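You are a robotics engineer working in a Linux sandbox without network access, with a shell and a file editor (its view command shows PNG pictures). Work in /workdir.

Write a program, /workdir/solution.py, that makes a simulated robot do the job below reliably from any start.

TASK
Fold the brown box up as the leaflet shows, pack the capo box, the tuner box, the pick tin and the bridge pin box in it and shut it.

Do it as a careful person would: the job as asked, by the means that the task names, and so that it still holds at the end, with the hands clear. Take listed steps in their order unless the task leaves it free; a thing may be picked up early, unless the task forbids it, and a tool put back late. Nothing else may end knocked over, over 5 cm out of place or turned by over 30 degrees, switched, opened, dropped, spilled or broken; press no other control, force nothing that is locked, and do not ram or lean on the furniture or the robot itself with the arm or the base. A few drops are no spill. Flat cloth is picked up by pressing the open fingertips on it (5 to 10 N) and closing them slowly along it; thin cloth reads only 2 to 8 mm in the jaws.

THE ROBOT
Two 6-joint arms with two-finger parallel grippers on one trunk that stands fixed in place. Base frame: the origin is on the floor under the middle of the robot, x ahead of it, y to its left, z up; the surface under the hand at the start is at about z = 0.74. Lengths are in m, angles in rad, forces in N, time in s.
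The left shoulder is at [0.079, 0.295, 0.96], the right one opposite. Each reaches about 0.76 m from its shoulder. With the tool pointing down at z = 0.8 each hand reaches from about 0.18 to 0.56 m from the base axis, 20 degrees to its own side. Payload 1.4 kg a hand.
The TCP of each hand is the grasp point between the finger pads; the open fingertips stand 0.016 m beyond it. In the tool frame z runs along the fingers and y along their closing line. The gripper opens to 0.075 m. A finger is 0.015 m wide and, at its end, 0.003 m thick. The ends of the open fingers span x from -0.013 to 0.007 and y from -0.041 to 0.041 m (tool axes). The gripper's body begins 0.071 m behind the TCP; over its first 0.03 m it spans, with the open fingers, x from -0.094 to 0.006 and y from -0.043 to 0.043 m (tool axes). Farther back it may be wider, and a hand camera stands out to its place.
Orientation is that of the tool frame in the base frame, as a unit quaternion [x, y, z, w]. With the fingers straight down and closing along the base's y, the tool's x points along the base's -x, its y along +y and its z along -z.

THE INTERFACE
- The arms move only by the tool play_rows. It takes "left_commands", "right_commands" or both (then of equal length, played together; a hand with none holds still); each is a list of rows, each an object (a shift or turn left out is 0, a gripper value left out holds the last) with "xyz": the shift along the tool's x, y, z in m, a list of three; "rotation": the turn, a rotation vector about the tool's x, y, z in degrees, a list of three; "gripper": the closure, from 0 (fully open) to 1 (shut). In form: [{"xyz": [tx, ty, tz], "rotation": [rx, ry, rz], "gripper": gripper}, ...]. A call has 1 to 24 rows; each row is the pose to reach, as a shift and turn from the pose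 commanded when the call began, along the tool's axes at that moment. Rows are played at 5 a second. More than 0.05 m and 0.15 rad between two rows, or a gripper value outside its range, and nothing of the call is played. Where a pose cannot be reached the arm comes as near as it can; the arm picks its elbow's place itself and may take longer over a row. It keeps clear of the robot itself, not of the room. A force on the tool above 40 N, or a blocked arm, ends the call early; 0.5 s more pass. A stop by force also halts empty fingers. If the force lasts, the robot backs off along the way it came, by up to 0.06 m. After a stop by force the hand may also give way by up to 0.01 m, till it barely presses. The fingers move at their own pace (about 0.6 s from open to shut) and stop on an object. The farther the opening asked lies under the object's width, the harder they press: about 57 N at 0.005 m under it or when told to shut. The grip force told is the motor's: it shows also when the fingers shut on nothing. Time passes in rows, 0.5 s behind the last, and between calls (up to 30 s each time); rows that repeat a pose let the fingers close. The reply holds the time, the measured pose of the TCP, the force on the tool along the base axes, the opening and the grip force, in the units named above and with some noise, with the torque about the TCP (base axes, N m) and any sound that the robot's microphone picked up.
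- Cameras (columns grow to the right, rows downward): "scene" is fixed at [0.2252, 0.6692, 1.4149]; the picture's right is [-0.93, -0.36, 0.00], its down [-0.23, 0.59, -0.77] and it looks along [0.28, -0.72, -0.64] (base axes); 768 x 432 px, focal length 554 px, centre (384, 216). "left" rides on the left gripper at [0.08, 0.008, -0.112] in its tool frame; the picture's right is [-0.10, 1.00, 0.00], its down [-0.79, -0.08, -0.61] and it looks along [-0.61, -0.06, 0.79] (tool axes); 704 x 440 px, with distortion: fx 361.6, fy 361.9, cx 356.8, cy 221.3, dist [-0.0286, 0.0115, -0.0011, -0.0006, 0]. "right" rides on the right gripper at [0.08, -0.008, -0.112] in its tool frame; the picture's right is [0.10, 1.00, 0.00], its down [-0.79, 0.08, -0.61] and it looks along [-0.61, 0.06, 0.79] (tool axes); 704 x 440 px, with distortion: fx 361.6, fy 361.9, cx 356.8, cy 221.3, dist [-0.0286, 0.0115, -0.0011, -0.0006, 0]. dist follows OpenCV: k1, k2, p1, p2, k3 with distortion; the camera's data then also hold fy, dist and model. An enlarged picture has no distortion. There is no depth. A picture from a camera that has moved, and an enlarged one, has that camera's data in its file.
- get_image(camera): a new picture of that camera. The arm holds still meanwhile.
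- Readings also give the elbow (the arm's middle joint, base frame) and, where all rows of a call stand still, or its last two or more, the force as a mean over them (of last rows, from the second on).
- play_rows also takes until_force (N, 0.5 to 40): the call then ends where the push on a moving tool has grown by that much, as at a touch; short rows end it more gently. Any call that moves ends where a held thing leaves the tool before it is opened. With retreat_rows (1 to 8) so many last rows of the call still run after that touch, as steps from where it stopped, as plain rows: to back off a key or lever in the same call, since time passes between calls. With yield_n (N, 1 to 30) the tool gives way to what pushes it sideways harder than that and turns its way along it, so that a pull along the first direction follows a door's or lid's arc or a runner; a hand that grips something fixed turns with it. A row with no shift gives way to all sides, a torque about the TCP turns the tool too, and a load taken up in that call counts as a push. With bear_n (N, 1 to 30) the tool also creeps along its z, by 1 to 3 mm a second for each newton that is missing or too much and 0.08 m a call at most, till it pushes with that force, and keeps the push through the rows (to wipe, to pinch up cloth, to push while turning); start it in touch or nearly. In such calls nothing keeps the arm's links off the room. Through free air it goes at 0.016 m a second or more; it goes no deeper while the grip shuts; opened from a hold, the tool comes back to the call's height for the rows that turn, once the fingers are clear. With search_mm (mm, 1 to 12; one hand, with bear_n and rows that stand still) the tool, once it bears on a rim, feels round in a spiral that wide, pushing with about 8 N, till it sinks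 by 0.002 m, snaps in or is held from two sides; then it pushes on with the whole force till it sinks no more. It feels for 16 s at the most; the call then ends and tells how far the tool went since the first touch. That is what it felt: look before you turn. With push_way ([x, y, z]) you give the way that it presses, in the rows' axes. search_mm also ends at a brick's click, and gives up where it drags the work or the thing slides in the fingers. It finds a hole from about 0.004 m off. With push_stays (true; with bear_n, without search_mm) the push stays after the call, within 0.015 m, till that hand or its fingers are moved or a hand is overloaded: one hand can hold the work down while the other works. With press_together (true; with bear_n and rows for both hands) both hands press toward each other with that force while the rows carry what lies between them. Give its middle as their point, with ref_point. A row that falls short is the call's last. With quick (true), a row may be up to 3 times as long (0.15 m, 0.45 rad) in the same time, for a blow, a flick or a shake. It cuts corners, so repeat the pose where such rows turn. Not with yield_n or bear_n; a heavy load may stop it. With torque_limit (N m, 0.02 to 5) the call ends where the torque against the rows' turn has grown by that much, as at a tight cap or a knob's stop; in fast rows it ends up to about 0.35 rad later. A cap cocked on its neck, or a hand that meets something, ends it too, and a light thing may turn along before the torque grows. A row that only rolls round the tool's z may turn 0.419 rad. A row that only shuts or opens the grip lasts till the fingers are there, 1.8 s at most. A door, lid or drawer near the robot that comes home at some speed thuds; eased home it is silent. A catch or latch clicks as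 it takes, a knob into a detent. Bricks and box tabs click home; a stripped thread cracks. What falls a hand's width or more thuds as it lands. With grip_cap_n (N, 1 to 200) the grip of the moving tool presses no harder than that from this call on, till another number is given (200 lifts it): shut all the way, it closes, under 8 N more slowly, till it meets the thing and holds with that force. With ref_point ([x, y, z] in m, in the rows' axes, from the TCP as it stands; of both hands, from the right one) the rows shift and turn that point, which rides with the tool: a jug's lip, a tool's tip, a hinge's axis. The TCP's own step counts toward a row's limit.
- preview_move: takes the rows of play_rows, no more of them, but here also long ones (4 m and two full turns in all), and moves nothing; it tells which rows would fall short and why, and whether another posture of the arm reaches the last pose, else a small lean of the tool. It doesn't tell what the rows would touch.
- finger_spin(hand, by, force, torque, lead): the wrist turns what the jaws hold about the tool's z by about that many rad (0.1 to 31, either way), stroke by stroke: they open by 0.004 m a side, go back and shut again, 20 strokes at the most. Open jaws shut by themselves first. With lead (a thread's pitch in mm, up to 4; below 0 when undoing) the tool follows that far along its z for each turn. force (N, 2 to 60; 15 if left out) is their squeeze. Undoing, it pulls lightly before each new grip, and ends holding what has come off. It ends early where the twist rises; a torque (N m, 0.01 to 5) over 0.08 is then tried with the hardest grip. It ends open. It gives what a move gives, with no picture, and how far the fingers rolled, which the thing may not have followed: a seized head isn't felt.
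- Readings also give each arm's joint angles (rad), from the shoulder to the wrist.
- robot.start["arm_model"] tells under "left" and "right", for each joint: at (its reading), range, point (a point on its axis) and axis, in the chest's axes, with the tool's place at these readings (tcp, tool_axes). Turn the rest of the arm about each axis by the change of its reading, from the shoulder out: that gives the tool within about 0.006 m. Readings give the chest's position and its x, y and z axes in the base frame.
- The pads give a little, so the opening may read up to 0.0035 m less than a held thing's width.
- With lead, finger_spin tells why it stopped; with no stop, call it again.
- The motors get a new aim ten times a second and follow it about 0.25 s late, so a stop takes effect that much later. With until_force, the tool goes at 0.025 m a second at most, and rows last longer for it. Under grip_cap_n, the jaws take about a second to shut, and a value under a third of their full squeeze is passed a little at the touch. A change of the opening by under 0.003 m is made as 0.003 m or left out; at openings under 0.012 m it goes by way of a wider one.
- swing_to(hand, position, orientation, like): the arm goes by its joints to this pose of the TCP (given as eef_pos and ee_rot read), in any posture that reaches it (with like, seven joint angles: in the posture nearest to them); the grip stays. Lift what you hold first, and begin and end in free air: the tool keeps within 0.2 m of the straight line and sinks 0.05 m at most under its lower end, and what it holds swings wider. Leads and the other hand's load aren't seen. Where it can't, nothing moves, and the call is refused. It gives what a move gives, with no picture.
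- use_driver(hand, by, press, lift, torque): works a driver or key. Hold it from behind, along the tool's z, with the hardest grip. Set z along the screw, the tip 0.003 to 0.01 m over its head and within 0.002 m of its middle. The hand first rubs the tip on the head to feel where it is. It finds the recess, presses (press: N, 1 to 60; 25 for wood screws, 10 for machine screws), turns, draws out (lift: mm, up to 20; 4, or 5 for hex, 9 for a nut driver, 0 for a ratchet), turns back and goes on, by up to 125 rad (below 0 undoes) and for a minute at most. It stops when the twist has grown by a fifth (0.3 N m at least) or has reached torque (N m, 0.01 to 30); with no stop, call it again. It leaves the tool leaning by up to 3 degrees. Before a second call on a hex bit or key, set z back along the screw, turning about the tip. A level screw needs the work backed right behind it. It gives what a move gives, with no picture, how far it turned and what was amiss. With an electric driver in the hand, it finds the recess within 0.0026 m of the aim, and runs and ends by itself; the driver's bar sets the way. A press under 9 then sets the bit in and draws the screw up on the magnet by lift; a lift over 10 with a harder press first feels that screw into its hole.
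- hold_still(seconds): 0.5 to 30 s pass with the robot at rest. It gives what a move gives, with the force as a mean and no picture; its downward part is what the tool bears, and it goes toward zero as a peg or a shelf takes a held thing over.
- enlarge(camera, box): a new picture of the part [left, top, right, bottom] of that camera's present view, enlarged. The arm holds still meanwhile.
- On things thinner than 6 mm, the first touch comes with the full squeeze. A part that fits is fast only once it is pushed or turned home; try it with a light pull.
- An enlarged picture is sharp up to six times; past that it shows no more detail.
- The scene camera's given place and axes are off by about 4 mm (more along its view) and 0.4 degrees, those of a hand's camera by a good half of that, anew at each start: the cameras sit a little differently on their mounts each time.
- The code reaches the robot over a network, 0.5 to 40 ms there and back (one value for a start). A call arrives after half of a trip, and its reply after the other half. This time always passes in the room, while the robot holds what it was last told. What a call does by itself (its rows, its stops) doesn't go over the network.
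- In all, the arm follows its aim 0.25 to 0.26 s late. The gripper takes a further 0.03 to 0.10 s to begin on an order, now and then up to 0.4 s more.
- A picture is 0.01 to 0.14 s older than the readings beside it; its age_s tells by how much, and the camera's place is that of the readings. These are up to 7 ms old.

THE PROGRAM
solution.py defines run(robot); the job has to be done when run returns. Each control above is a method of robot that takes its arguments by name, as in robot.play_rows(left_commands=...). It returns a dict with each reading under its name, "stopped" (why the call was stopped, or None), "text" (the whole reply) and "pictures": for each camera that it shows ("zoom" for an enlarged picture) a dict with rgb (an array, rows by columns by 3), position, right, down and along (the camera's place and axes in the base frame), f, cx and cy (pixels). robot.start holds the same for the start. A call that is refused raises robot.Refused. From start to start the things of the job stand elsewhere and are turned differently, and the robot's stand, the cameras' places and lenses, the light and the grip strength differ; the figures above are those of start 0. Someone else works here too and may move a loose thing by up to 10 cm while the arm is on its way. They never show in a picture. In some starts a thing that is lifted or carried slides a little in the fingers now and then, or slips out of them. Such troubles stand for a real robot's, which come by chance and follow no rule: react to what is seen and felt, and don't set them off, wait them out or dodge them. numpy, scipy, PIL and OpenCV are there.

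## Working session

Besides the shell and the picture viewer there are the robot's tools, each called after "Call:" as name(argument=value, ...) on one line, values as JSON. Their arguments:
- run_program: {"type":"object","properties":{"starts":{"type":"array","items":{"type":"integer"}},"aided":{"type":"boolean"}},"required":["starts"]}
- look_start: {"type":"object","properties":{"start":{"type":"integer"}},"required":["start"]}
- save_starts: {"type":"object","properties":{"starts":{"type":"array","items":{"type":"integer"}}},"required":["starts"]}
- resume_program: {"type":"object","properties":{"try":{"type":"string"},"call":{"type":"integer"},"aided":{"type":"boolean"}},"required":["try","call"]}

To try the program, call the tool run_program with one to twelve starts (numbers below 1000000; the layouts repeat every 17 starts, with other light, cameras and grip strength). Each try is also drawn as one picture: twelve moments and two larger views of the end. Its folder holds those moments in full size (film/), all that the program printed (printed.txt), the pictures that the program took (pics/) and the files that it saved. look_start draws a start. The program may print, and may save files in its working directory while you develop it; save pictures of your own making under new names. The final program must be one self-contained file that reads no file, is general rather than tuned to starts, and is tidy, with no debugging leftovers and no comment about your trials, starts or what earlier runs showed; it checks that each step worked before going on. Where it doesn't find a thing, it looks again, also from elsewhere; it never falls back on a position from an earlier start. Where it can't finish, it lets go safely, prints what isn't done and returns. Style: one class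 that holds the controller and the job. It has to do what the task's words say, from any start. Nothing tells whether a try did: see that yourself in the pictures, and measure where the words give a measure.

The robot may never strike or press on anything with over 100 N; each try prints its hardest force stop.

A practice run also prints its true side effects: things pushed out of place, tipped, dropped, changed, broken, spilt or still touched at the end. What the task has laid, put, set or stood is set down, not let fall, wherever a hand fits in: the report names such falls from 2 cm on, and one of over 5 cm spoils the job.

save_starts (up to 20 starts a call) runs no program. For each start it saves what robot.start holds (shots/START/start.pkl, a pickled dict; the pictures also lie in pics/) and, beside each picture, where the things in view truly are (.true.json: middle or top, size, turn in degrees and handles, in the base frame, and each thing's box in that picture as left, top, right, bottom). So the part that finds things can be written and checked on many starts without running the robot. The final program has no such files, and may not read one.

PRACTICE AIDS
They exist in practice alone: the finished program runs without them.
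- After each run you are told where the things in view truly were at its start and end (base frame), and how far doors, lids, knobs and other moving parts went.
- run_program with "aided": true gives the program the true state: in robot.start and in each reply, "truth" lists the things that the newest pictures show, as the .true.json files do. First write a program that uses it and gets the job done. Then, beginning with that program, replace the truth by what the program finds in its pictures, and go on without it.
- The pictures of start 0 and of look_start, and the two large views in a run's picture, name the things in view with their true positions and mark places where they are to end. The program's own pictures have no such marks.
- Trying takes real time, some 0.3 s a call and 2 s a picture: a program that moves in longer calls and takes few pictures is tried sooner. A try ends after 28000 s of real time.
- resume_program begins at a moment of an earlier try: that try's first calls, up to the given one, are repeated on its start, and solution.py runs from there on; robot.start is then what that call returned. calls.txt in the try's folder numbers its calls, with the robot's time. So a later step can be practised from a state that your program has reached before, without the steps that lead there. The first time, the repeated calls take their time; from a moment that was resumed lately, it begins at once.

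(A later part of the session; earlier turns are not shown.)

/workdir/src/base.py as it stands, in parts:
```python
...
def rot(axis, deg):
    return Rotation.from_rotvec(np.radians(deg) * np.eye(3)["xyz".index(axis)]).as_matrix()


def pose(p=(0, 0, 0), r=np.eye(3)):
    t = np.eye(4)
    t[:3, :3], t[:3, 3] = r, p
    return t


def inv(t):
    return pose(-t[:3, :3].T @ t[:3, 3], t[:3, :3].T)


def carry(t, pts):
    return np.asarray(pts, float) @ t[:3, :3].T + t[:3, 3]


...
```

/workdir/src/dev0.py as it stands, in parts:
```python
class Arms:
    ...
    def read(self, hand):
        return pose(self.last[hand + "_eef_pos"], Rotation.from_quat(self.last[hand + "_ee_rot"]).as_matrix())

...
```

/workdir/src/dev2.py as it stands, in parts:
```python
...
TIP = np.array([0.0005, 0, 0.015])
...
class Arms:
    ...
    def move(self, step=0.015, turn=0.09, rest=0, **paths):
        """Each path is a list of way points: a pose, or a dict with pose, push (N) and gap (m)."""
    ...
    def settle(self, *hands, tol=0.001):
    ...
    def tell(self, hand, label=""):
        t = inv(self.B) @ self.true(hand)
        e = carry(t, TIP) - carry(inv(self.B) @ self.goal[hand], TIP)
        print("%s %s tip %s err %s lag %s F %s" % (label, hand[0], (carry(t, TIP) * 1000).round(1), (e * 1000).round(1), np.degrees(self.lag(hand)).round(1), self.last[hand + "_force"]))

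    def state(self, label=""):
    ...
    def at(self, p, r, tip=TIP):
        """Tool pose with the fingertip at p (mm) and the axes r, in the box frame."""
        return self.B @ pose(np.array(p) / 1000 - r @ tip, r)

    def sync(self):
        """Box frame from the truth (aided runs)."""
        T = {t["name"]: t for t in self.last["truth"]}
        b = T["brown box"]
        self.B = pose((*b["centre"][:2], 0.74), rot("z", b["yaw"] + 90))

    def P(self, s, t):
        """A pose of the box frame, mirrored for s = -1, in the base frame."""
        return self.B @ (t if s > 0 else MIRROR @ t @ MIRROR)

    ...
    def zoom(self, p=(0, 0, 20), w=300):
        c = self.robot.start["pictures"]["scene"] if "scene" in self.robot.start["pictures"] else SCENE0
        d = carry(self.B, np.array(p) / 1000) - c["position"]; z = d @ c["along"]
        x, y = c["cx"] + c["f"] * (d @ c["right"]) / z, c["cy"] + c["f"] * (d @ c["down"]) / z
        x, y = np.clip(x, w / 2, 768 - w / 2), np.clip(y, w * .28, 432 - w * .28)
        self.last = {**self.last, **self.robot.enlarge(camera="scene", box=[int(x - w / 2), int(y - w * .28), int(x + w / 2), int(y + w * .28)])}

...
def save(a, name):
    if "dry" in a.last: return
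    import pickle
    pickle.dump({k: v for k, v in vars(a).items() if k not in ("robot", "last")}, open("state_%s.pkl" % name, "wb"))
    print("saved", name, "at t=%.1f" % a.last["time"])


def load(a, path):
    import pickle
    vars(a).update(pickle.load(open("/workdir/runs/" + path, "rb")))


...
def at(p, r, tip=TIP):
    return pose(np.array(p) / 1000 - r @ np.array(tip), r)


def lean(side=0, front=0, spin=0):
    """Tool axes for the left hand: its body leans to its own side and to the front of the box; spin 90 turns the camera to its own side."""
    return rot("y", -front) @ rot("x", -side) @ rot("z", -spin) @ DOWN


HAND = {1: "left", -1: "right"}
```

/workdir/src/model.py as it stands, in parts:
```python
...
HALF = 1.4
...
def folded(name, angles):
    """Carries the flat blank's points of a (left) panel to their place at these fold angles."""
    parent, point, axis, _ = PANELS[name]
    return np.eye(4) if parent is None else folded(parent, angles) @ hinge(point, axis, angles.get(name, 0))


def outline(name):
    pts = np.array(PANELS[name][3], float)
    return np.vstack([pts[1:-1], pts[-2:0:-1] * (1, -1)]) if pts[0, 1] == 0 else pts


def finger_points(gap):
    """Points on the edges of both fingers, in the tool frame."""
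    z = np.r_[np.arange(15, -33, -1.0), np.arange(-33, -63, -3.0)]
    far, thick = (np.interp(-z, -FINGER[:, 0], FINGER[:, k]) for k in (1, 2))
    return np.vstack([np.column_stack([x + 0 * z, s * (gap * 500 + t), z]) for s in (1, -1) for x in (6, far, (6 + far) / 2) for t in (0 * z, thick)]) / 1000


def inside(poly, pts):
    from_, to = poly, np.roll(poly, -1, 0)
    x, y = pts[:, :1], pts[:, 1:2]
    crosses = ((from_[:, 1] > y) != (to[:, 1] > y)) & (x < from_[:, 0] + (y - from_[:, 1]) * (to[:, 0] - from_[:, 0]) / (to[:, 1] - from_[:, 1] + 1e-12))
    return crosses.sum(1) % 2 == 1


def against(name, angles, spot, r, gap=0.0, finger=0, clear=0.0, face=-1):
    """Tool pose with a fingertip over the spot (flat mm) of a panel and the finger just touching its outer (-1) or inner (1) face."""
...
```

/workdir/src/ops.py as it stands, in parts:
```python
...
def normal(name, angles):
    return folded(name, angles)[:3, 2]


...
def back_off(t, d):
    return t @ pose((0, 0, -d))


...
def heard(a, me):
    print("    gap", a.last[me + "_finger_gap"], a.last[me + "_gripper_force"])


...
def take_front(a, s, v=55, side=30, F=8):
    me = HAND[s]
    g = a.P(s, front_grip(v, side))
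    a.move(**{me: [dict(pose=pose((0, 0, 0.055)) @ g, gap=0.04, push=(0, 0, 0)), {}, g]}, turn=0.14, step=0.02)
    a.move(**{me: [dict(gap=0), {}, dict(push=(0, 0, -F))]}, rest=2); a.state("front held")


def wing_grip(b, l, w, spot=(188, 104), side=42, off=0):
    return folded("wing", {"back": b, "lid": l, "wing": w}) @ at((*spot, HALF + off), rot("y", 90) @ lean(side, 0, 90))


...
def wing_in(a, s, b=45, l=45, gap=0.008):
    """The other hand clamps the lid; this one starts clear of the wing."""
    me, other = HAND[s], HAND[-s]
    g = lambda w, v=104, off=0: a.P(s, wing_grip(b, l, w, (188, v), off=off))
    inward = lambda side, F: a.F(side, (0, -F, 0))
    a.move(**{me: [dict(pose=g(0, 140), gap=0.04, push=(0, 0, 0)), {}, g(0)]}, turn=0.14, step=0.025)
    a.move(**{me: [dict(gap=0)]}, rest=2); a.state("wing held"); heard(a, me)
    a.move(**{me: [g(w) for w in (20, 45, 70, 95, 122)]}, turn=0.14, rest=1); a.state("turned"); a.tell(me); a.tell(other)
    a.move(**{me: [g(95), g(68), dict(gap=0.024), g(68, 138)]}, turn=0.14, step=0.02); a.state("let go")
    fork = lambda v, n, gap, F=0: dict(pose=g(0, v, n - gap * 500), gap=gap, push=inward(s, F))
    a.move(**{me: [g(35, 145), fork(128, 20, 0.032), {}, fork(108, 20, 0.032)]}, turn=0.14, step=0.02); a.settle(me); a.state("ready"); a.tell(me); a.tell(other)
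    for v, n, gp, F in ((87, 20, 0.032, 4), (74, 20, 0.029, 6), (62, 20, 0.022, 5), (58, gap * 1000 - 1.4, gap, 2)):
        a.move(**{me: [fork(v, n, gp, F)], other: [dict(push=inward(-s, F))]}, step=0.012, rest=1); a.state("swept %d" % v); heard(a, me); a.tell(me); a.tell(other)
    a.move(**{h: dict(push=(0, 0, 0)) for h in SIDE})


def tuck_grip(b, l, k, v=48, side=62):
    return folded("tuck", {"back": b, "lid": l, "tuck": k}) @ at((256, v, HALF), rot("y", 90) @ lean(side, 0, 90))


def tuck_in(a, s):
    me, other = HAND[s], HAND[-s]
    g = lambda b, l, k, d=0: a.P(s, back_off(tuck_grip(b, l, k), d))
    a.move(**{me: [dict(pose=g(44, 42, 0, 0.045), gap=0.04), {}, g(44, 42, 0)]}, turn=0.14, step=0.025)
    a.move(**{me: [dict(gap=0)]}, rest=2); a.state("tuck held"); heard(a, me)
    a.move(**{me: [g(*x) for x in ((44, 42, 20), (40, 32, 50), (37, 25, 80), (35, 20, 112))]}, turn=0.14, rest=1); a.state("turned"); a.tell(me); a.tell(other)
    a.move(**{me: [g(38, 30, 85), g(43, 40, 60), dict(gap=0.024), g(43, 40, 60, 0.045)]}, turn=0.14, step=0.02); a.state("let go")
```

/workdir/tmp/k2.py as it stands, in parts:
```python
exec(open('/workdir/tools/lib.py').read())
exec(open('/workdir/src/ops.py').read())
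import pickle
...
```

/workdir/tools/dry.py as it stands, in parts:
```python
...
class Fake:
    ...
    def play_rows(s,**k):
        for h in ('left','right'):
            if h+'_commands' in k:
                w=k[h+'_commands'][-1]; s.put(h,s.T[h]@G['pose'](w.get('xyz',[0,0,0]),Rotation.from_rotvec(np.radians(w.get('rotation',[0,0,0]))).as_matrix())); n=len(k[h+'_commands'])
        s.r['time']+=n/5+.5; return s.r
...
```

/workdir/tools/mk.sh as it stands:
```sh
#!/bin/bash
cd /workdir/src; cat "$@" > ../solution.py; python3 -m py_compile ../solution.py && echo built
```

Call:
resume_program(try="059_start0", call=137, aided=true)

```text
start 0: the program ran to its end; ended at 332 s after 20 calls; force stops 1, the hardest at 44 N; side effects: spares box lid is still touched; spares box flap is still touched; picture: runs/060_start0/film.png
truly, at the start (base frame, m): brown box middle [0.412, 0.05, 0.741], turned -84.0 degrees; capo box middle [0.492, 0.26, 0.749], turned -39.0 degrees; brown box inside top [0.414, 0.05, 0.743], turned -84.0 degrees; tuner box middle [0.325, -0.184, 0.749], turned -121.0 degrees; pick tin middle [0.646, 0.278, 0.748], turned -124.0 degrees; bridge pin box middle [0.654, -0.116, 0.748], turned 15.0 degrees; brown box left front ear middle [0.306, 0.148, 0.741], turned to -0.0 degrees (shut 90.0, open 0.0); brown box left side middle [0.4, 0.159, 0.741], turned to 0.0 degrees (shut 90.0, open 0.0); brown box left back ear middle [0.491, 0.169, 0.741], turned to 0.0 degrees (shut 90.0, open 0.0); brown box front wall middle [0.321, 0.04, 0.741], turned to -0.0 degrees (shut 90.0, open 0.0); patch lead middle [0.353, -0.4, 0.743]; power lead middle [0.353, -0.488, 0.743]; brown box wall top middle [0.295, 0.037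, 0.741], turned to -0.0 degrees (shut 90.0, open 0.0); brown box inner wall middle [0.27, 0.034, 0.741], turned to 0.0 degrees (shut 90.0, open 0.0); power lead middle [0.353, -0.312, 0.743]; brown box back wall middle [0.503, 0.06, 0.741], turned to -0.0 degrees (shut 90.0, open 0.0)
truly, at the end (base frame, m): brown box middle [0.24, 0.113, 0.769], turned -92.0 degrees; capo box middle [0.492, 0.26, 0.749], turned -39.0 degrees; brown box inside top [0.242, 0.113, 0.77], turned -92.0 degrees; tuner box middle [0.325, -0.184, 0.749], turned -121.0 degrees; pick tin middle [0.646, 0.278, 0.748], turned -124.0 degrees; bridge pin box middle [0.654, -0.116, 0.748], turned 15.0 degrees; brown box left lid wing middle [0.338, 0.194, 0.809], turned to 83.9 degrees (shut 90.0, open 0.0); brown box lid middle [0.352, 0.109, 0.805], turned to 86.6 degrees (shut 90.0, open 0.0); brown box lid flap middle [0.355, 0.109, 0.887], turned to 5.9 degrees (shut 90.0, open 0.0); brown box left back ear middle [0.314, 0.172, 0.763], turned to 83.2 degrees (shut 90.0, open 0.0); brown box back wall middle [0.326, 0.11, 0.741], turned to 23.2 degrees (shut 90.0, open 0.0); brown box left side middle [0.252, 0.2, 0.79], turned to 88.7 degrees (shut 90.0, open 0.0); brown box right lid wing middle [0.333, 0.025, 0.809], turned to 79.5 degrees (shut 90.0, open 0.0); brown box right back ear middle [0.308, 0.05, 0.762], turned to 88.0 degrees (shut 90.0, open 0.0); brown box wall top middle [0.197, 0.115, 0.837], turned to 78.1 degrees (shut 90.0, open 0.0); brown box left front ear middle [0.19, 0.173, 0.816], turned to 89.6 degrees (shut 90.0, open 0.0)
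truly, parts that move: brown box left front ear turns from 90 (shut) to 0 (open) degrees: -0 at the start, -0 to 89.8 on the way, 89.6 at the end; brown box left side turns from 90 (shut) to 0 (open) degrees: 0 at the start, 0 to 88.8 on the way, 88.7 at the end; brown box left back ear turns from 90 (shut) to 0 (open) degrees: 0 at the start, 0 to 85.5 on the way, 83.2 at the end; brown box front wall turns from 90 (shut) to 0 (open) degrees: -0 at the start, -0 to 90.3 on the way, 90.3 at the end; brown box wall top turns from 90 (shut) to 0 (open) degrees: -0 at the start, -0 to 79.8 on the way, 78.1 at the end; brown box inner wall turns from 90 (shut) to 0 (open) degrees: 0 at the start, 0 to 100.8 on the way, 100.8 at the end; brown box back wall turns from 90 (shut) to 0 (open) degrees: -0 at the start, -0 to 47.7 on the way, 23.2 at the end; brown box right lid wing turns from 90 (shut) to 0 (open) degrees: 0.1 at the start, -0.6 to 138.1 on the way, 79.5 at the end
f=-1 llw=172 ls=89 rbe=88 rlw=119 rs=92 wt=78
 r tip [ 76.4 -60.2 107.7] err [-5.6  9.9  0.5] lag [-0.7  1.1 -1.3  1.3  1.4  1.5] F [-3.9, -3.3, 0.1]
 l tip [ 99.5  54.9 107.9] err [ 1.2 -3.1  0.6] lag [-0.2  0.8 -0.3  0.6  0.7 -0.2] F [-1.7, -0.1, 1.4]
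let go t=304 box [0.394, 0.028, 0.741] -88.0 tilt 0 bw=43 l=46 lbe=85 lf=-1 llw=165 ls=89 rbe=88 rlw=61 rs=92 wt=78
ready t=310 box [0.394, 0.028, 0.741] -88.0 tilt 0 bw=43 l=48 lbe=85 lf=-1 llw=172 ls=89 rbe=88 rlw=61 rs=92 wt=78
 r tip [  97.5 -107.3  107.5] err [0.6 0.7 0.3] lag [-0.4  0.9 -0.6  0.2 -0.6 -0.3] F [-4.5, -0.3, 0.4]
 l tip [ 99.1  54.3 107.3] err [ 0.9 -3.7  0.1] lag [-0.2  0.7 -0.3  0.6  0.9 -0.1] F [-2.0, 0.5, 1.1]
swept 87 t=312 box [0.393, 0.032, 0.741] -90.0 tilt 0 bw=44 l=47 lbe=85 lf=-1 llw=172 ls=89 rbe=88 rlw=90 rs=92 wt=78
    gap 0.0317 0.0
 r tip [ 95.6 -81.  111.7] err [-1.3  6.   4.5] lag [ 0.9  1.  -1.1 -1.5 -2.1  0.5] F [-4.8, -3.6, -0.5]
 l tip [ 98.6  51.7 108.5] err [ 0.4 -6.3  1.2] lag [ 0.6 -0.9  0.4 -1.4 -2.5  0.5] F [2.7, 1.6, -0.6]
swept 74 t=314 box [0.394, 0.038, 0.742] -90.0 tilt 0 bw=44 l=47 lbe=85 llw=172 ls=89 rbe=88 rlw=114 rs=92 wt=78
    gap 0.0286 1.0
 r tip [ 87.5 -62.7 108.9] err [-7.8 11.3  1.7] lag [ 0.9  0.5 -1.2 -3.1 -3.1  0.3] F [-4.6, -4.1, -1.2]
 l tip [100.1  47.9 110.7] err [  1.9 -10.1   3.5] lag [ 1.2 -1.   0.2 -1.2 -3.2  0.3] F [2.6, 2.8, 1.0]
swept 62 t=315 box [0.394, 0.042, 0.743] -92.0 tilt 1 bw=44 l=47 lbe=85 lf=1 llw=172 ls=89 rbe=88 rlw=127 rs=92 wt=78
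    gap 0.0218 0.8
 r tip [ 89.6 -59.4 108.8] err [-2.2  2.6  1.6] lag [ 1.6 -0.3 -0.  -3.  -2.4  0.5] F [2.9, -4.7, -0.1]
 l tip [101.3  47.6 112. ] err [  3.  -10.4   4.8] lag [ 0.9 -0.8  0.3 -0.5 -2.2  0.1] F [2.6, 3.4, 0.8]
  stopped: stopped in row 3 (right hand): the held thing left the tool; the comma
  stopped: stopped in row 1 (right hand): the held thing left the tool; the comma
swept 58 t=320 box [0.393, 0.046, 0.742] -93.0 tilt 0 bw=43 l=48 lbe=85 llw=166 ls=89 rbe=88 rlw=137 rs=92 wt=78
    gap 0.0151 3.7
 r tip [ 91.8 -58.6 108.5] err [-2.9 -0.6  1.3] lag [ 0.8  0.8 -1.  -1.  -1.   0.4] F [-2.5, -2.2, -0.1]
 l tip [101.7  50.  112.1] err [ 3.5 -8.   4.9] lag [ 0.3 -0.6  0.4  0.4  0.2  0.2] F [0.4, 1.7, 0.3]
  stopped: stopped in row 1 (left hand): the held thing left the tool; the comman
off t=326 box [0.388, 0.104, 0.745] -92.0 tilt 2 bw=39 l=49 lbe=84 lfe=90 llw=107 ls=89 rbe=88 rlw=80 wt=78
  stopped: stopped in row 6 (left hand): the force on the tool passed its limit a
```

```bash
cd /workdir; python3 - <<'E'
s=open('src/ops.py').read()
s=s.replace("((87, 20, 0.032, 4), (74, 20, 0.029, 6), (62, 20, 0.022, 5), (58, gap * 1000 - 1.4, gap, 2))","((87, 20, 0.032, 4), (74, 20, 0.029, 8), (60, 20, 0.023, 9), (52, 18, 0.02, 6), (52, gap * 1000 - 1.4, gap, 1))")
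open('src/ops.py','w').write(s)
E
cat > src/exp32.py <<'E'

def run(robot):
    np.set_printoptions(suppress=True, linewidth=150)
    a = Arms(robot)
    load(a, "056_start0/state_a.pkl"); a.sync()
    a.last = robot.play_rows(right_commands=[{"gripper": 1}], grip_cap_n=200)
    a.move(left=[dict(push=(0, 0, 0)), dict(gap=0.04), pose((0, 0, 0.07)) @ a.goal["left"], a.P(1, at((30, 150, 120), lean(38, 0, 90)))], step=0.025); a.state("free")
    wing_in(a, 1, gap=0.0145)
    a.move(right=[dict(gap=0.04), a.P(-1, wing_grip(45, 45, 0, (188, 104)))])
    wing_in(a, -1, gap=0.0135)
    a.move(**{HAND[s]: [dict(gap=0.06, pose=a.P(s, wing_grip(45, 45, 0, (188, 56), off=21))), {}, a.P(s, wing_grip(45, 45, 0, (188, 115), off=21))] for s in HAND}, rest=1); a.state("off")
    a.sync()
    save(a, "a")
    a.move(right=[a.P(-1, back_off(tuck_grip(44, 42, 0), 0.07))], left=[a.P(1, at((0, 130, 120), lean(35, 0, 90)))], step=0.025)
    take_front(a, 1)
    tuck_in(a, -1)
    save(a, "b"); a.zoom((60, 0, 80), 300)
E
sh tools/mk.sh base.py model.py dev2.py ops.py exp32.py; python3 tools/dryall.py 0 | tail -7
```

```text
built
swept 52         45 |   10 |  281  t=49
swept 52         45 |    9 |  279  t=50
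off              45 |    9 |  249  t=53
front held      149 |   -5 |  111  t=60
tuck held       111 |   -2 |  325  t=63
turned          104 |   15 |  268  t=67
let go           90 |   62 |  212  t=69
```

Call:
resume_program(try="056_start0", call=117, aided=true)

```text
start 0: the program ran to its end; ended at 334 s after 45 calls; force stops 0; side effects: spares box front is still touched; spares box inner is still touched; picture: runs/061_start0/film.png
truly, at the start (base frame, m): brown box middle [0.412, 0.05, 0.741], turned -84.0 degrees; capo box middle [0.492, 0.26, 0.749], turned -39.0 degrees; brown box inside top [0.414, 0.05, 0.743], turned -84.0 degrees; tuner box middle [0.325, -0.184, 0.749], turned -121.0 degrees; pick tin middle [0.646, 0.278, 0.748], turned -124.0 degrees; bridge pin box middle [0.654, -0.116, 0.748], turned 15.0 degrees; brown box left front ear middle [0.306, 0.148, 0.741], turned to -0.0 degrees (shut 90.0, open 0.0); brown box left side middle [0.4, 0.159, 0.741], turned to 0.0 degrees (shut 90.0, open 0.0); brown box left back ear middle [0.491, 0.169, 0.741], turned to 0.0 degrees (shut 90.0, open 0.0); brown box front wall middle [0.321, 0.04, 0.741], turned to -0.0 degrees (shut 90.0, open 0.0); patch lead middle [0.353, -0.4, 0.743]; power lead middle [0.353, -0.488, 0.743]; brown box wall top middle [0.295, 0.037, 0.741], turned to -0.0 degrees (shut 90.0, open 0.0); brown box inner wall middle [0.27, 0.034, 0.741], turned to 0.0 degrees (shut 90.0, open 0.0); power lead middle [0.353, -0.312, 0.743]; brown box back wall middle [0.503, 0.06, 0.741], turned to -0.0 degrees (shut 90.0, open 0.0)
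truly, at the end (base frame, m): brown box middle [0.381, 0.091, 0.741], turned -111.0 degrees; capo box middle [0.492, 0.26, 0.749], turned -39.0 degrees; brown box inside top [0.383, 0.09, 0.743], turned -111.0 degrees; tuner box middle [0.325, -0.184, 0.749], turned -121.0 degrees; pick tin middle [0.646, 0.278, 0.748], turned -124.0 degrees; bridge pin box middle [0.654, -0.116, 0.748], turned 15.0 degrees; brown box left front ear middle [0.341, 0.169, 0.765], turned to 90.0 degrees (shut 90.0, open 0.0); brown box inner wall middle [0.323, 0.114, 0.766], turned to 103.2 degrees (shut 90.0, open 0.0); brown box wall top middle [0.321, 0.115, 0.787], turned to 77.2 degrees (shut 90.0, open 0.0); brown box front wall middle [0.317, 0.116, 0.764], turned to 90.5 degrees (shut 90.0, open 0.0); brown box left side middle [0.413, 0.172, 0.764], turned to 88.7 degrees (shut 90.0, open 0.0); brown box right lid wing middle [0.446, -0.032, 0.838], turned to 55.6 degrees (shut 90.0, open 0.0); brown box lid flap middle [0.494, 0.047, 0.909], turned to 51.8 degrees (shut 90.0, open 0.0); brown box left back ear middle [0.467, 0.124, 0.764], turned to 84.2 degrees (shut 90.0, open 0.0); brown box lid middle [0.491, 0.048, 0.832], turned to 38.2 degrees (shut 90.0, open 0.0); brown box right side middle [0.35, 0.011, 0.764], turned to 91.6 degrees (shut 90.0, open 0.0)
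truly, parts that move: brown box left front ear turns from 90 (shut) to 0 (open) degrees: -0 at the start, -0 to 90 on the way, 90 at the end; brown box left side turns from 90 (shut) to 0 (open) degrees: 0 at the start, 0 to 88.8 on the way, 88.7 at the end; brown box left back ear turns from 90 (shut) to 0 (open) degrees: 0 at the start, 0 to 85.5 on the way, 84.2 at the end; brown box front wall turns from 90 (shut) to 0 (open) degrees: -0 at the start, -0 to 90.5 on the way, 90.5 at the end; brown box wall top turns from 90 (shut) to 0 (open) degrees: -0 at the start, -0 to 79.8 on the way, 77.2 at the end; brown box inner wall turns from 90 (shut) to 0 (open) degrees: 0 at the start, 0 to 103.2 on the way, 103.2 at the end; brown box back wall turns from 90 (shut) to 0 (open) degrees: -0 at the start, -0 to 47.7 on the way, 44 at the end; brown box right lid wing turns from 90 (shut) to 0 (open) degrees: 0.1 at the start, -0.7 to 116.9 on the way, 55.6 at the end
94.  -80.  111.1] err [-2.8  7.   3.8] lag [ 0.6  1.  -1.1 -1.8 -2.2  1.3] F [-4.8, -3.8, 0.0]
 l tip [ 93.1  47.3 108.4] err [-1.9 -4.7  1.2] lag [ 0.8 -0.8  0.  -1.7 -2.6  0.2] F [2.4, 3.5, 0.1]
swept 74 t=310 box [0.385, 0.058, 0.743] -101.0 tilt 1 bw=45 l=46 lbe=85 llw=171 ls=89 rbe=88 rlw=70 rs=92 wt=78
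    gap 0.0302 0.8
 r tip [ 90.6 -72.6 108.8] err [-4.7  1.4  1.5] lag [ 2.6  0.7 -1.7 -4.5 -5.   1.6] F [-3.3, -11.3, -0.5]
 l tip [ 99.   46.5 110.1] err [ 4.1 -5.5  2.9] lag [ 2.3 -0.9 -0.3 -2.  -5.2  0. ] F [3.0, 8.4, 1.0]
swept 60 t=312 box [0.388, 0.074, 0.746] -103.0 tilt 3 bw=43 l=48 lbe=85 lf=-1 llw=172 ls=89 rbe=88 rlw=74 rs=92 wt=78
    gap 0.0234 1.0
 r tip [ 83.9 -64.9 107.6] err [-8.4 -4.9  0.4] lag [ 3.5  0.4 -1.7 -6.7 -5.6  1.8] F [-3.5, -13.4, -0.7]
 l tip [103.   49.3 115.5] err [ 8.  -2.7  8.3] lag [ 3.2 -0.3 -0.3 -1.9 -6.  -0.1] F [1.6, 11.6, 1.3]
  stopped: stopped in row 3 (left hand): the held thing left the tool; the comman
swept 52 t=314 box [0.387, 0.079, 0.748] -103.0 tilt 5 bw=38 l=53 lbe=84 lf=-2 llw=172 ls=89 rbe=88 rlw=69 rs=92 wt=78
    gap 0.0205 1.4
 r tip [ 83.2 -65.8 104.7] err [ -9.6 -13.8  -2.5] lag [ 3.1  1.2 -2.5 -5.8 -4.2  1.2] F [-6.1, -12.1, -0.2]
 l tip [103.8  50.4 115.4] err [ 8.9 -1.6  8.2] lag [ 2.5  0.5 -0.1 -0.6 -3.4 -0.1] F [2.5, 9.6, 1.3]
swept 52 t=316 box [0.383, 0.077, 0.754] -100.0 tilt 6 bw=36 l=58 lbe=84 llw=169 ls=89 rbe=88 rlw=69 rs=92 wt=78
    gap 0.0138 0.7
 r tip [ 86.6 -67.3  99.8] err [ -8.8 -15.3  -7.4] lag [ 1.3  0.9 -2.1 -2.2 -1.4  0. ] F [-5.5, -6.6, -1.3]
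 l tip [102.3  54.6 113.6] err [7.4 2.6 6.4] lag [1.1 0.4 0.1 0.4 0.1 0.1] F [0.9, 4.2, 2.5]
off t=319 box [0.38, 0.092, 0.741] -111.0 tilt 0 bw=45 l=42 lbe=85 lf=-1 lfe=90 llw=102 ls=89 rbe=88 rlw=59 wt=78
saved a at t=318.9
front held t=326 box [0.381, 0.091, 0.742] -111.0 tilt 0 bw=44 fw=90 iw=103 lbe=85 lf=-1 lfe=90 ls=89 rlw=59 rs=92 wt=77
tuck held t=328 box [0.381, 0.091, 0.741] -111.0 tilt 0 fw=90 iw=103 l=42 lbe=85 lf=-1 lfe=90 ls=89 rlw=59 rs=92 wt=77
    gap 0.0021 57.2
turned t=331 box [0.381, 0.091, 0.741] -111.0 tilt 0 fw=90 iw=103 l=41 lbe=84 lf=104 lfe=90 ls=89 rbe=88 rlw=56 wt=77
 r tip [158.7 -45.7 132.2] err [-3.8  2.3 -1.8] lag [-0.3  1.2 -0.5 -2.2 -0.2 -1.9] F [-1.8, 0.0, 3.2]
 l tip [-64.4  52.5  20.7] err [ 1.3 -2.5 -1.3] lag [-0.2  1.3  0.8 -0.   2.5  0.4] F [-1.0, 0.4, 5.6]
let go t=334 box [0.381, 0.091, 0.741] -111.0 tilt 0 fw=90 iw=103 l=38 lbe=84 lf=52 lfe=90 ls=89 rlw=56 rs=92 wt=77
saved b at t=333.8
```

```bash
cd /workdir; cat >> src/ops.py <<'E'


def lid_grip(b=45, l=45, spot=(216, 48), side=40):
    return folded("lid", {"back": b, "lid": l}) @ at((*spot, HALF), rot("y", 90) @ lean(side, 0, 90))


def wing_off(a, s):
    a.move(**{HAND[s]: [dict(gap=0.06, pose=a.P(s, wing_grip(45, 45, 0, (188, 56), off=21))), {}, a.P(s, wing_grip(45, 45, 0, (188, 112), off=21))]}, rest=1); a.state("off")
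E
cat > src/exp32.py <<'E'

def run(robot):
    np.set_printoptions(suppress=True, linewidth=150)
    a = Arms(robot)
    load(a, "056_start0/state_a.pkl"); a.sync()
    a.last = robot.play_rows(right_commands=[{"gripper": 1}], grip_cap_n=200)
    a.move(left=[dict(push=(0, 0, 0)), dict(gap=0.04), pose((0, 0, 0.07)) @ a.goal["left"], a.P(1, at((30, 150, 120), lean(38, 0, 90)))], step=0.025); a.state("free")
    wing_in(a, 1, gap=0.0145)
    wing_off(a, 1)
    a.move(left=[a.P(1, wing_grip(45, 45, 0, (250, 112), off=21)), dict(pose=a.P(1, lid_grip(spot=(252, 88))), gap=0.03), a.P(1, lid_grip())], step=0.02); a.settle("left")
    a.move(left=dict(gap=0), rest=2); a.state("lid held"); heard(a, "left")
    a.move(right=[dict(gap=0.04), a.P(-1, wing_grip(45, 45, 0, (188, 104)))])
    wing_in(a, -1, gap=0.0145)
    wing_off(a, -1)
    a.move(left=[dict(gap=0.03), a.P(1, lid_grip(spot=(245, 75)))], right=[a.P(-1, at((0, 130, 120), lean(35, 0, 90)))], step=0.025); a.state("free")
    a.sync()
    save(a, "a")
    take_front(a, -1)
    tuck_in(a, 1)
    save(a, "b"); a.zoom((60, 0, 80), 300)
E
sed -i 's/ a.tell(me); a.tell(other)$/ a.tell(me)/' src/ops.py
sh tools/mk.sh base.py model.py dev2.py ops.py exp32.py; python3 tools/dryall.py 0 | tail -18
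```

```text
built
swept 52         90 |   31 |  279  t=26
off              91 |   31 |  249  t=29
lid held         85 |   29 |  253  t=36
wing held        88 |   11 |  285  t=40
turned           -2 |   20 |  148  t=45
let go           11 |   31 |  131  t=48
ready            89 |   13 |  147  t=54
swept 87         75 |   12 |  290  t=55
swept 74         62 |   11 |  287  t=56
swept 60         48 |   11 |  286  t=57
swept 52         40 |   10 |  287  t=58
swept 52         40 |    9 |  287  t=60
off              40 |    9 |  277  t=62
free            100 |   29 |  204  t=64
front held       98 |   58 |  134  t=69
tuck held       111 |   27 |  289  t=72
turned          104 |   28 |  240  t=75
let go           92 |   44 |  174  t=77
```

```bash
cd /workdir; sed -i 's/spot=(216, 48), side=40/spot=(221, 57), side=38/; s/(20, 45, 70, 95, 122)/(20, 45, 70, 95, 118)/' src/ops.py; sh tools/mk.sh base.py model.py dev2.py ops.py exp32.py; python3 tools/dryall.py 0 | tail -16 | head -4
```

```text
built
lid held         91 |   27 |  253  t=36
wing held        93 |   11 |  285  t=40
turned            5 |   20 |  148  t=44
let go           21 |   37 |  131  t=47
```

Call:
resume_program(try="056_start0", call=117, aided=true)

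```text
start 0: the program ran to its end; ended at 343 s after 55 calls; force stops 0; side effects: spares box front is still touched; spares box inner is still touched; picture: runs/062_start0/film.png
truly, at the start (base frame, m): brown box middle [0.412, 0.05, 0.741], turned -84.0 degrees; capo box middle [0.492, 0.26, 0.749], turned -39.0 degrees; brown box inside top [0.414, 0.05, 0.743], turned -84.0 degrees; tuner box middle [0.325, -0.184, 0.749], turned -121.0 degrees; pick tin middle [0.646, 0.278, 0.748], turned -124.0 degrees; bridge pin box middle [0.654, -0.116, 0.748], turned 15.0 degrees; brown box left front ear middle [0.306, 0.148, 0.741], turned to -0.0 degrees (shut 90.0, open 0.0); brown box left side middle [0.4, 0.159, 0.741], turned to 0.0 degrees (shut 90.0, open 0.0); brown box left back ear middle [0.491, 0.169, 0.741], turned to 0.0 degrees (shut 90.0, open 0.0); brown box front wall middle [0.321, 0.04, 0.741], turned to -0.0 degrees (shut 90.0, open 0.0); patch lead middle [0.353, -0.4, 0.743]; power lead middle [0.353, -0.488, 0.743]; brown box wall top middle [0.295, 0.037, 0.741], turned to -0.0 degrees (shut 90.0, open 0.0); brown box inner wall middle [0.27, 0.034, 0.741], turned to 0.0 degrees (shut 90.0, open 0.0); power lead middle [0.353, -0.312, 0.743]; brown box back wall middle [0.503, 0.06, 0.741], turned to -0.0 degrees (shut 90.0, open 0.0)
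truly, at the end (base frame, m): brown box middle [0.396, 0.029, 0.741], turned -89.0 degrees; capo box middle [0.492, 0.26, 0.749], turned -39.0 degrees; tuner box middle [0.325, -0.184, 0.749], turned -121.0 degrees; pick tin middle [0.646, 0.278, 0.748], turned -124.0 degrees; bridge pin box middle [0.654, -0.116, 0.748], turned 15.0 degrees; brown box right front ear middle [0.331, -0.029, 0.763], turned to 89.9 degrees (shut 90.0, open 0.0); brown box inner wall middle [0.333, 0.028, 0.766], turned to 103.3 degrees (shut 90.0, open 0.0); brown box front wall middle [0.327, 0.028, 0.764], turned to 90.5 degrees (shut 90.0, open 0.0); brown box wall top middle [0.331, 0.028, 0.787], turned to 77.1 degrees (shut 90.0, open 0.0); brown box right side middle [0.397, -0.057, 0.764], turned to 91.6 degrees (shut 90.0, open 0.0); brown box left lid wing middle [0.522, 0.112, 0.826], turned to 89.9 degrees (shut 90.0, open 0.0); brown box left front ear middle [0.329, 0.086, 0.765], turned to 90.0 degrees (shut 90.0, open 0.0); brown box right back ear middle [0.463, -0.031, 0.763], turned to 88.3 degrees (shut 90.0, open 0.0); brown box lid flap middle [0.56, 0.03, 0.889], turned to 49.2 degrees (shut 90.0, open 0.0); brown box lid middle [0.537, 0.03, 0.815], turned to 39.8 degrees (shut 90.0, open 0.0); brown box left side middle [0.395, 0.116, 0.764], turned to 88.7 degrees (shut 90.0, open 0.0)
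truly, parts that move: brown box left front ear turns from 90 (shut) to 0 (open) degrees: -0 at the start, -0 to 90 on the way, 90 at the end; brown box left side turns from 90 (shut) to 0 (open) degrees: 0 at the start, 0 to 88.8 on the way, 88.7 at the end; brown box left back ear turns from 90 (shut) to 0 (open) degrees: 0 at the start, 0 to 85.6 on the way, 83.7 at the end; brown box front wall turns from 90 (shut) to 0 (open) degrees: -0 at the start, -0 to 90.5 on the way, 90.5 at the end; brown box wall top turns from 90 (shut) to 0 (open) degrees: -0 at the start, -0 to 79.8 on the way, 77.1 at the end; brown box inner wall turns from 90 (shut) to 0 (open) degrees: 0 at the start, 0 to 103.3 on the way, 103.3 at the end; brown box back wall turns from 90 (shut) to 0 (open) degrees: -0 at the start, -0 to 48.3 on the way, 45.4 at the end; brown box right lid wing turns from 90 (shut) to 0 (open) degrees: 0.1 at the start, -1.1 to 163.4 on the way, 93.8 at the end
 tilt 2 bw=48 l=42 lbe=86 lf=-1 llw=90 ls=89 rbe=88 rlw=57 rs=92 wt=78
ready t=316 box [0.395, 0.032, 0.745] -89.0 tilt 2 bw=48 l=42 lbe=86 lf=-1 llw=90 ls=89 rbe=88 rlw=57 rs=92 wt=78
 r tip [ 101.2 -106.   107.5] err [4.3 2.  0.3] lag [-0.6 -2.2  3.1 -3.5 -0.7  3. ] F [4.1, 0.4, 0.4]
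swept 87 t=317 box [0.395, 0.031, 0.745] -89.0 tilt 2 bw=48 l=42 lbe=86 lf=-1 llw=90 ls=89 rbe=88 rlw=96 rs=92 wt=78
    gap 0.033 0.1
 r tip [ 92.3 -81.1 109.2] err [-4.5  5.9  2. ] lag [ 0.8  0.1  0.1 -3.9 -1.9  3. ] F [-5.1, -3.7, 0.0]
swept 74 t=318 box [0.398, 0.02, 0.745] -90.0 tilt 3 bw=48 l=41 lbe=86 lf=-1 llw=90 ls=89 rbe=88 rlw=134 rs=92 wt=78
    gap 0.0304 1.8
 r tip [ 86.8 -55.4 114.6] err [-8.5 18.6  7.4] lag [ 1.   0.3 -0.2 -5.1 -3.5  2.7] F [-4.9, -4.2, -0.5]
swept 60 t=320 box [0.396, 0.018, 0.746] -89.0 tilt 3 bw=47 l=40 lbe=85 llw=90 ls=89 rbe=88 rlw=150 rs=92 wt=78
    gap 0.0218 4.3
 r tip [ 89.5 -45.2 117.8] err [-2.8 14.8 10.6] lag [ 2.4 -0.4  0.3 -4.9 -2.8  2.3] F [-2.1, -8.2, -0.8]
  stopped: stopped in row 3 (right hand): the held thing left the tool; the comma
swept 52 t=322 box [0.396, 0.023, 0.745] -89.0 tilt 3 bw=47 l=40 lbe=85 lf=-2 llw=90 ls=89 rbe=88 rlw=154 rs=92 wt=78
    gap 0.0192 2.5
 r tip [ 94.  -40.4 117.8] err [ 1.2 11.6 10.6] lag [ 2.   0.3 -0.1 -2.9 -0.6  1. ] F [2.0, -5.6, 0.4]
  stopped: stopped in row 4 (right hand): the held thing left the tool; the comma
swept 52 t=325 box [0.395, 0.023, 0.745] -88.0 tilt 3 bw=47 l=40 lbe=85 lf=-2 llw=90 ls=89 rbe=88 rlw=163 rs=92 wt=78
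    gap 0.0138 3.7
 r tip [ 97.4 -41.6 117.2] err [ 2.4 10.4 10. ] lag [ 0.2  1.  -0.6  1.5  2.3  0.1] F [-4.5, -1.7, 0.0]
off t=328 box [0.396, 0.029, 0.745] -89.0 tilt 2 bw=48 l=42 lbe=86 lf=-2 llw=90 ls=89 rbe=88 rlw=94 rs=92 wt=78
free t=329 box [0.396, 0.029, 0.741] -89.0 tilt 0 bw=45 l=43 lbe=85 lf=-1 llw=90 ls=89 rbe=88 rlw=94 rs=92 wt=78
saved a at t=329.4
front held t=334 box [0.395, 0.028, 0.741] -90.0 tilt 0 fw=90 iw=103 l=42 lbe=85 lf=-1 lfe=90 llw=90 rbe=88 rs=92 wt=77
tuck held t=338 box [0.395, 0.028, 0.741] -89.0 tilt 0 fw=90 iw=103 l=42 lfe=90 llw=90 ls=89 rbe=88 rs=92 wt=77
    gap 0.0021 57.0
turned t=341 box [0.396, 0.029, 0.741] -89.0 tilt 0 fw=90 iw=103 l=64 lbe=84 lf=98 lfe=90 llw=90 rbe=88 rs=92 wt=77
 l tip [156.2  45.5 119. ] err [ -6.4  -2.5 -15. ] lag [-0.1  1.1 -0.1 -5.   0.6 -2.3] F [-3.3, 1.4, 3.8]
let go t=343 box [0.396, 0.029, 0.741] -89.0 tilt 0 fw=90 iw=103 l=40 lf=49 lfe=90 llw=90 ls=89 rbe=88 rs=92 wt=77
saved b at t=343.0
```

```bash
cd /workdir; tail -2 runs/062_start0/calls.txt; cat >> src/ops.py <<'E'


def over(name, ang, t, gap, finger):
    """How far a finger stands off the outer face of a panel (mm)."""
    pts = finger_points(gap)
    p = carry(inv(folded(name, ang)) @ t, pts[pts[:, 1] * finger >= 0]) * 1000
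    near = p[inside(outline(name), p)]
    return -near[:, 2].max() if len(near) else 99


def straddle(b, l, side=57, h=36, gap=0.075):
    """Left tool pose with one finger on the back wall and the other on the lid."""
    ang = {"back": b, "lid": l}
    poses = [against("back", ang, (69 + h, 0), lean(side, 0, spin), gap, 1) for spin in range(0, 90, 2)]
    off = [over("lid", ang, t, gap, -1) for t in poses]
    return poses[max(0, int(np.argmax(np.array(off) < 0)) - 1)]


def on_tuck(l, k, clear=0, b=90):
    return against("tuck", {"back": b, "lid": l, "tuck": k}, (265, 0), lean(22, 35, 90), clear=clear)


def shut(a, s):
    me, other = HAND[s], HAND[-s]
    stop = against("front", {"front": 90}, (-104, 0), lean(22, 35, 90))
    lid = lambda b, l, clear=0: a.P(s, against("lid", {"back": b, "lid": l}, (178, -12), lean(57, 0, 15), 0.075, -1, clear))
    a.move(**{other: [dict(pose=a.P(-s, pose((-0.02, 0, 0.06)) @ stop), gap=0), a.P(-s, pose((-0.008, 0, 0)) @ stop), a.P(-s, stop)]}, step=0.02, turn=0.14); a.settle(other); a.state("stop")
    first = lid(30, 40, 10)
    a.move(**{me: [dict(pose=pose(a.F(s, (0, 0.13, 0.03))) @ first, gap=0.075), first]}, step=0.025, turn=0.14); a.state("behind")
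    a.move(**{me: [lid(45, 45), lid(55, 50), lid(63, 55)]}, rest=1); a.state("leaning"); a.tell(me); a.tell(other)
    for b, l, F in ((75, 48, 2), (90, 44, 5), (90, 62, 5)):
        a.move(**{me: dict(pose=a.P(s, straddle(b, l)), push=a.F(s, (-F, 0, -1))), other: dict(push=a.F(s, (F, 0, 0)))}, rest=1); a.state("b %d l %d" % (b, l)); a.tell(me); a.tell(other)
    a.move(**{me: dict(push=a.F(s, (0, 0, -1))), other: dict(push=(0, 0, 0))})
    a.move(**{other: [a.P(-s, pose((-0.025, 0, 0.01)) @ stop), a.P(-s, pose((-0.03, 0, 0.01)) @ on_tuck(62, 50, 10)), a.P(-s, on_tuck(62, 50, 10))]}); a.settle(other); a.state("hooked"); a.tell(me)
    save(a, "a")
    for l, k, hold in ((62, 70, 62), (62, 90, 62), (62, 108, 62), (71, 104, 68), (79, 98, 76)):
        F = 0.12 * (k - 49) * normal("tuck", {"back": 90, "lid": l, "tuck": k})
        a.move(**{other: dict(pose=a.P(-s, on_tuck(l, k)), push=a.F(s, F)), me: dict(pose=a.P(s, straddle(90, hold)), push=a.F(s, (-F[0], 0, -1)))}, rest=1); a.state("l %d k %d" % (l, k)); a.tell(other)
    a.move(**{other: [dict(push=(0, 0, 0)), pose(a.F(s, (-0.02, 0, 0.04))) @ a.goal[other]], me: dict(push=a.F(s, (0, 0, -2)))}); a.state("let go")
    press = lambda l, F=0, clear=0: dict(pose=a.P(-s, against("lid", {"back": 90, "lid": l}, (226, 0), lean(22, 20, 90), clear=clear)), push=(0, 0, -F))
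    a.move(**{other: [press(74, 0, 8), press(82, 3), press(90, 6)], me: [dict(push=(0, 0, 0)), pose((0, 0, 0.02)) @ a.goal[me]]}, rest=1); a.state("pressed"); a.tell(other)
    a.move(**{other: press(90, 12)}, rest=1); a.state("pressed"); a.tell(other)
    a.move(**{other: [press(90), press(90, 0, 50)], me: pose((0, 0, 0.05)) @ a.goal[me]}, rest=1); a.state("off")
E
cat > src/exp33.py <<'E'

def run(robot):
    np.set_printoptions(suppress=True, linewidth=150)
    a = Arms(robot)
    load(a, "062_start0/state_b.pkl")
    a.move(right=[dict(push=(0, 0, 0)), dict(gap=0.04), pose((0, 0, 0.06)) @ a.goal["right"]]); a.state("free")
    shut(a, 1)
    a.last = robot.hold_still(seconds=5); a.state("later")
    a.zoom((0, 0, 40), 260)
E
sh tools/mk.sh base.py model.py dev2.py ops.py exp33.py; python3 tools/dryall.py 0; cat > tmp/t.py <<'E'
exec(open('/workdir/solution.py').read())
np.set_printoptions(suppress=True, precision=2, linewidth=150)
for b,l in ((75,48),(90,44),(90,62),(90,68),(90,76)):
    t=straddle(b,l); print(b,l,[(carry(t,TIP+(0,f*0.0385,0))*1000).round() for f in (1,-1)], t[:3,0], over("lid",{"back":b,"lid":l},t,0.075,-1), carry(t,(0.1,0,-0.12)))
t=against("lid", {"back": 63, "lid": 55}, (178, -12), lean(57, 0, 15), 0.075, -1); print([(carry(t,TIP+(0,f*0.0385,0))*1000).round() for f in (1,-1)])
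E
python3 tmp/t.py
```

```text
171 343.0 s play_rows
172 343.0 s enlarge
built
                  0 |    0
free            102 |   86 |  119  t=2
stop             92 |   77 |   27  t=8
behind          120 |  -16 |  187  t=15
leaning         104 |   -4 |  188  t=17
b 75 l 48        92 |   43 |   48  t=18
b 90 l 44        88 |   48 |   48  t=19
b 90 l 62        88 |   55 |   51  t=21
hooked           68 |   60 |   13  t=28
l 62 k 70        63 |   60 |   53  t=29
l 62 k 90        59 |   60 |   60  t=30
l 62 k 108       53 |   60 |   71  t=31
l 71 k 104       54 |   62 |   76  t=32
l 79 k 98        56 |   64 |   70  t=33
let go           56 |   64 |   38  t=35
pressed          22 |   64 |   54  t=37
pressed          29 |   87 |   81  t=39
off              26 |   62 |   88  t=41
75 48 [array([87.,  0., 34.]), array([ 59., -39.,  94.])] [-0.93  0.2  -0.31] 1.294743882525557 [-0.02  0.11  0.11]
90 44 [array([76.,  0., 37.]), array([ 35., -36.,  92.])] [-0.85  0.29 -0.44] 0.6166188522000494 [-0.03  0.12  0.09]
90 62 [array([75.,  0., 37.]), array([ 20., -29.,  82.])] [-0.69  0.39 -0.6 ] 2.1469113838804628 [-0.02  0.14  0.07]
90 68 [array([75.,  0., 37.]), array([ 14., -26.,  77.])] [-0.62  0.43 -0.66] 1.6542707955550595 [-0.02  0.14  0.07]
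90 76 [array([74.,  0., 37.]), array([  7., -21.,  70.])] [-0.5   0.47 -0.73] 1.5395175645806736 [-0.01  0.15  0.05]
[array([85., 29., 39.]), array([ 65., -12., 101.])]
```

```bash
cd /workdir; grep -n "329.4" runs/062_start0/calls.txt; python3 - <<'E'
s=open('src/ops.py').read()
s=s.replace('''[g(*x) for x in ((44, 42, 20), (40, 32, 50), (37, 25, 80), (35, 20, 112))]''','''[dict(pose=g(*x), push=a.F(s, (F * 0.3, 0, F, 0, -0.2, 0))) for *x, F in ((44, 42, 20, 0), (43, 32, 50, 1.5), (42, 24, 80, 2.5), (42, 18, 112, 3))]''')
s=s.replace("[g(38, 30, 85), g(43, 40, 60),","[dict(pose=g(43, 30, 85), push=(0, 0, 1.5)), dict(pose=g(44, 40, 60), push=(0, 0, 0)),")
s=s.replace("first = lid(30, 40, 10)","first = lid(43, 40, 10)").replace("[lid(45, 45), lid(55, 50)","[lid(48, 45), lid(55, 50)").replace("on_tuck(62, 50, 10)","on_tuck(62, 55, 10)").replace("(k - 49)","(k - 55)")
open('src/ops.py','w').write(s)
E
cat > src/exp33.py <<'E'

def run(robot):
    np.set_printoptions(suppress=True, linewidth=150)
    a = Arms(robot)
    load(a, "062_start0/state_a.pkl")
    take_front(a, -1)
    tuck_in(a, 1)
    a.move(right=[dict(push=(0, 0, 0)), dict(gap=0.04), pose((0, 0, 0.06)) @ a.goal["right"]], left=a.P(1, at((80, 130, 150), lean(57, 0, 60)))); a.state("free")
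    a.sync() if "dry" not in a.last else 0
    shut(a, 1)
    a.last = robot.hold_still(seconds=5); a.state("later")
    a.zoom((0, 0, 40), 260)
E
sh tools/mk.sh base.py model.py dev2.py ops.py exp33.py; python3 tools/dryall.py 0 | head -8
```

```text
165:165 329.4 s play_rows
built
                  0 |    0
front held       86 |   79 |  110  t=5
tuck held       110 |   23 |  283  t=8
turned           94 |   17 |  231  t=12
let go           88 |   33 |  170  t=14
free            126 |   36 |  113  t=19
stop            161 |   77 |   27  t=25
behind          166 |   -2 |  228  t=28
```

```bash
cd /workdir; sed -i 's/pose(a.F(s, (0, 0.13, 0.03))) @ first/pose(a.F(s, (-0.005, 0.12, 0.01))) @ first/; s/first = lid(43, 40, 10)/first = lid(44, 41, 8)/' src/ops.py; sh tools/mk.sh base.py model.py dev2.py ops.py exp33.py; python3 tools/dryall.py 0 | grep behind
```

```text
built
behind          160 |    6 |  229  t=28
```

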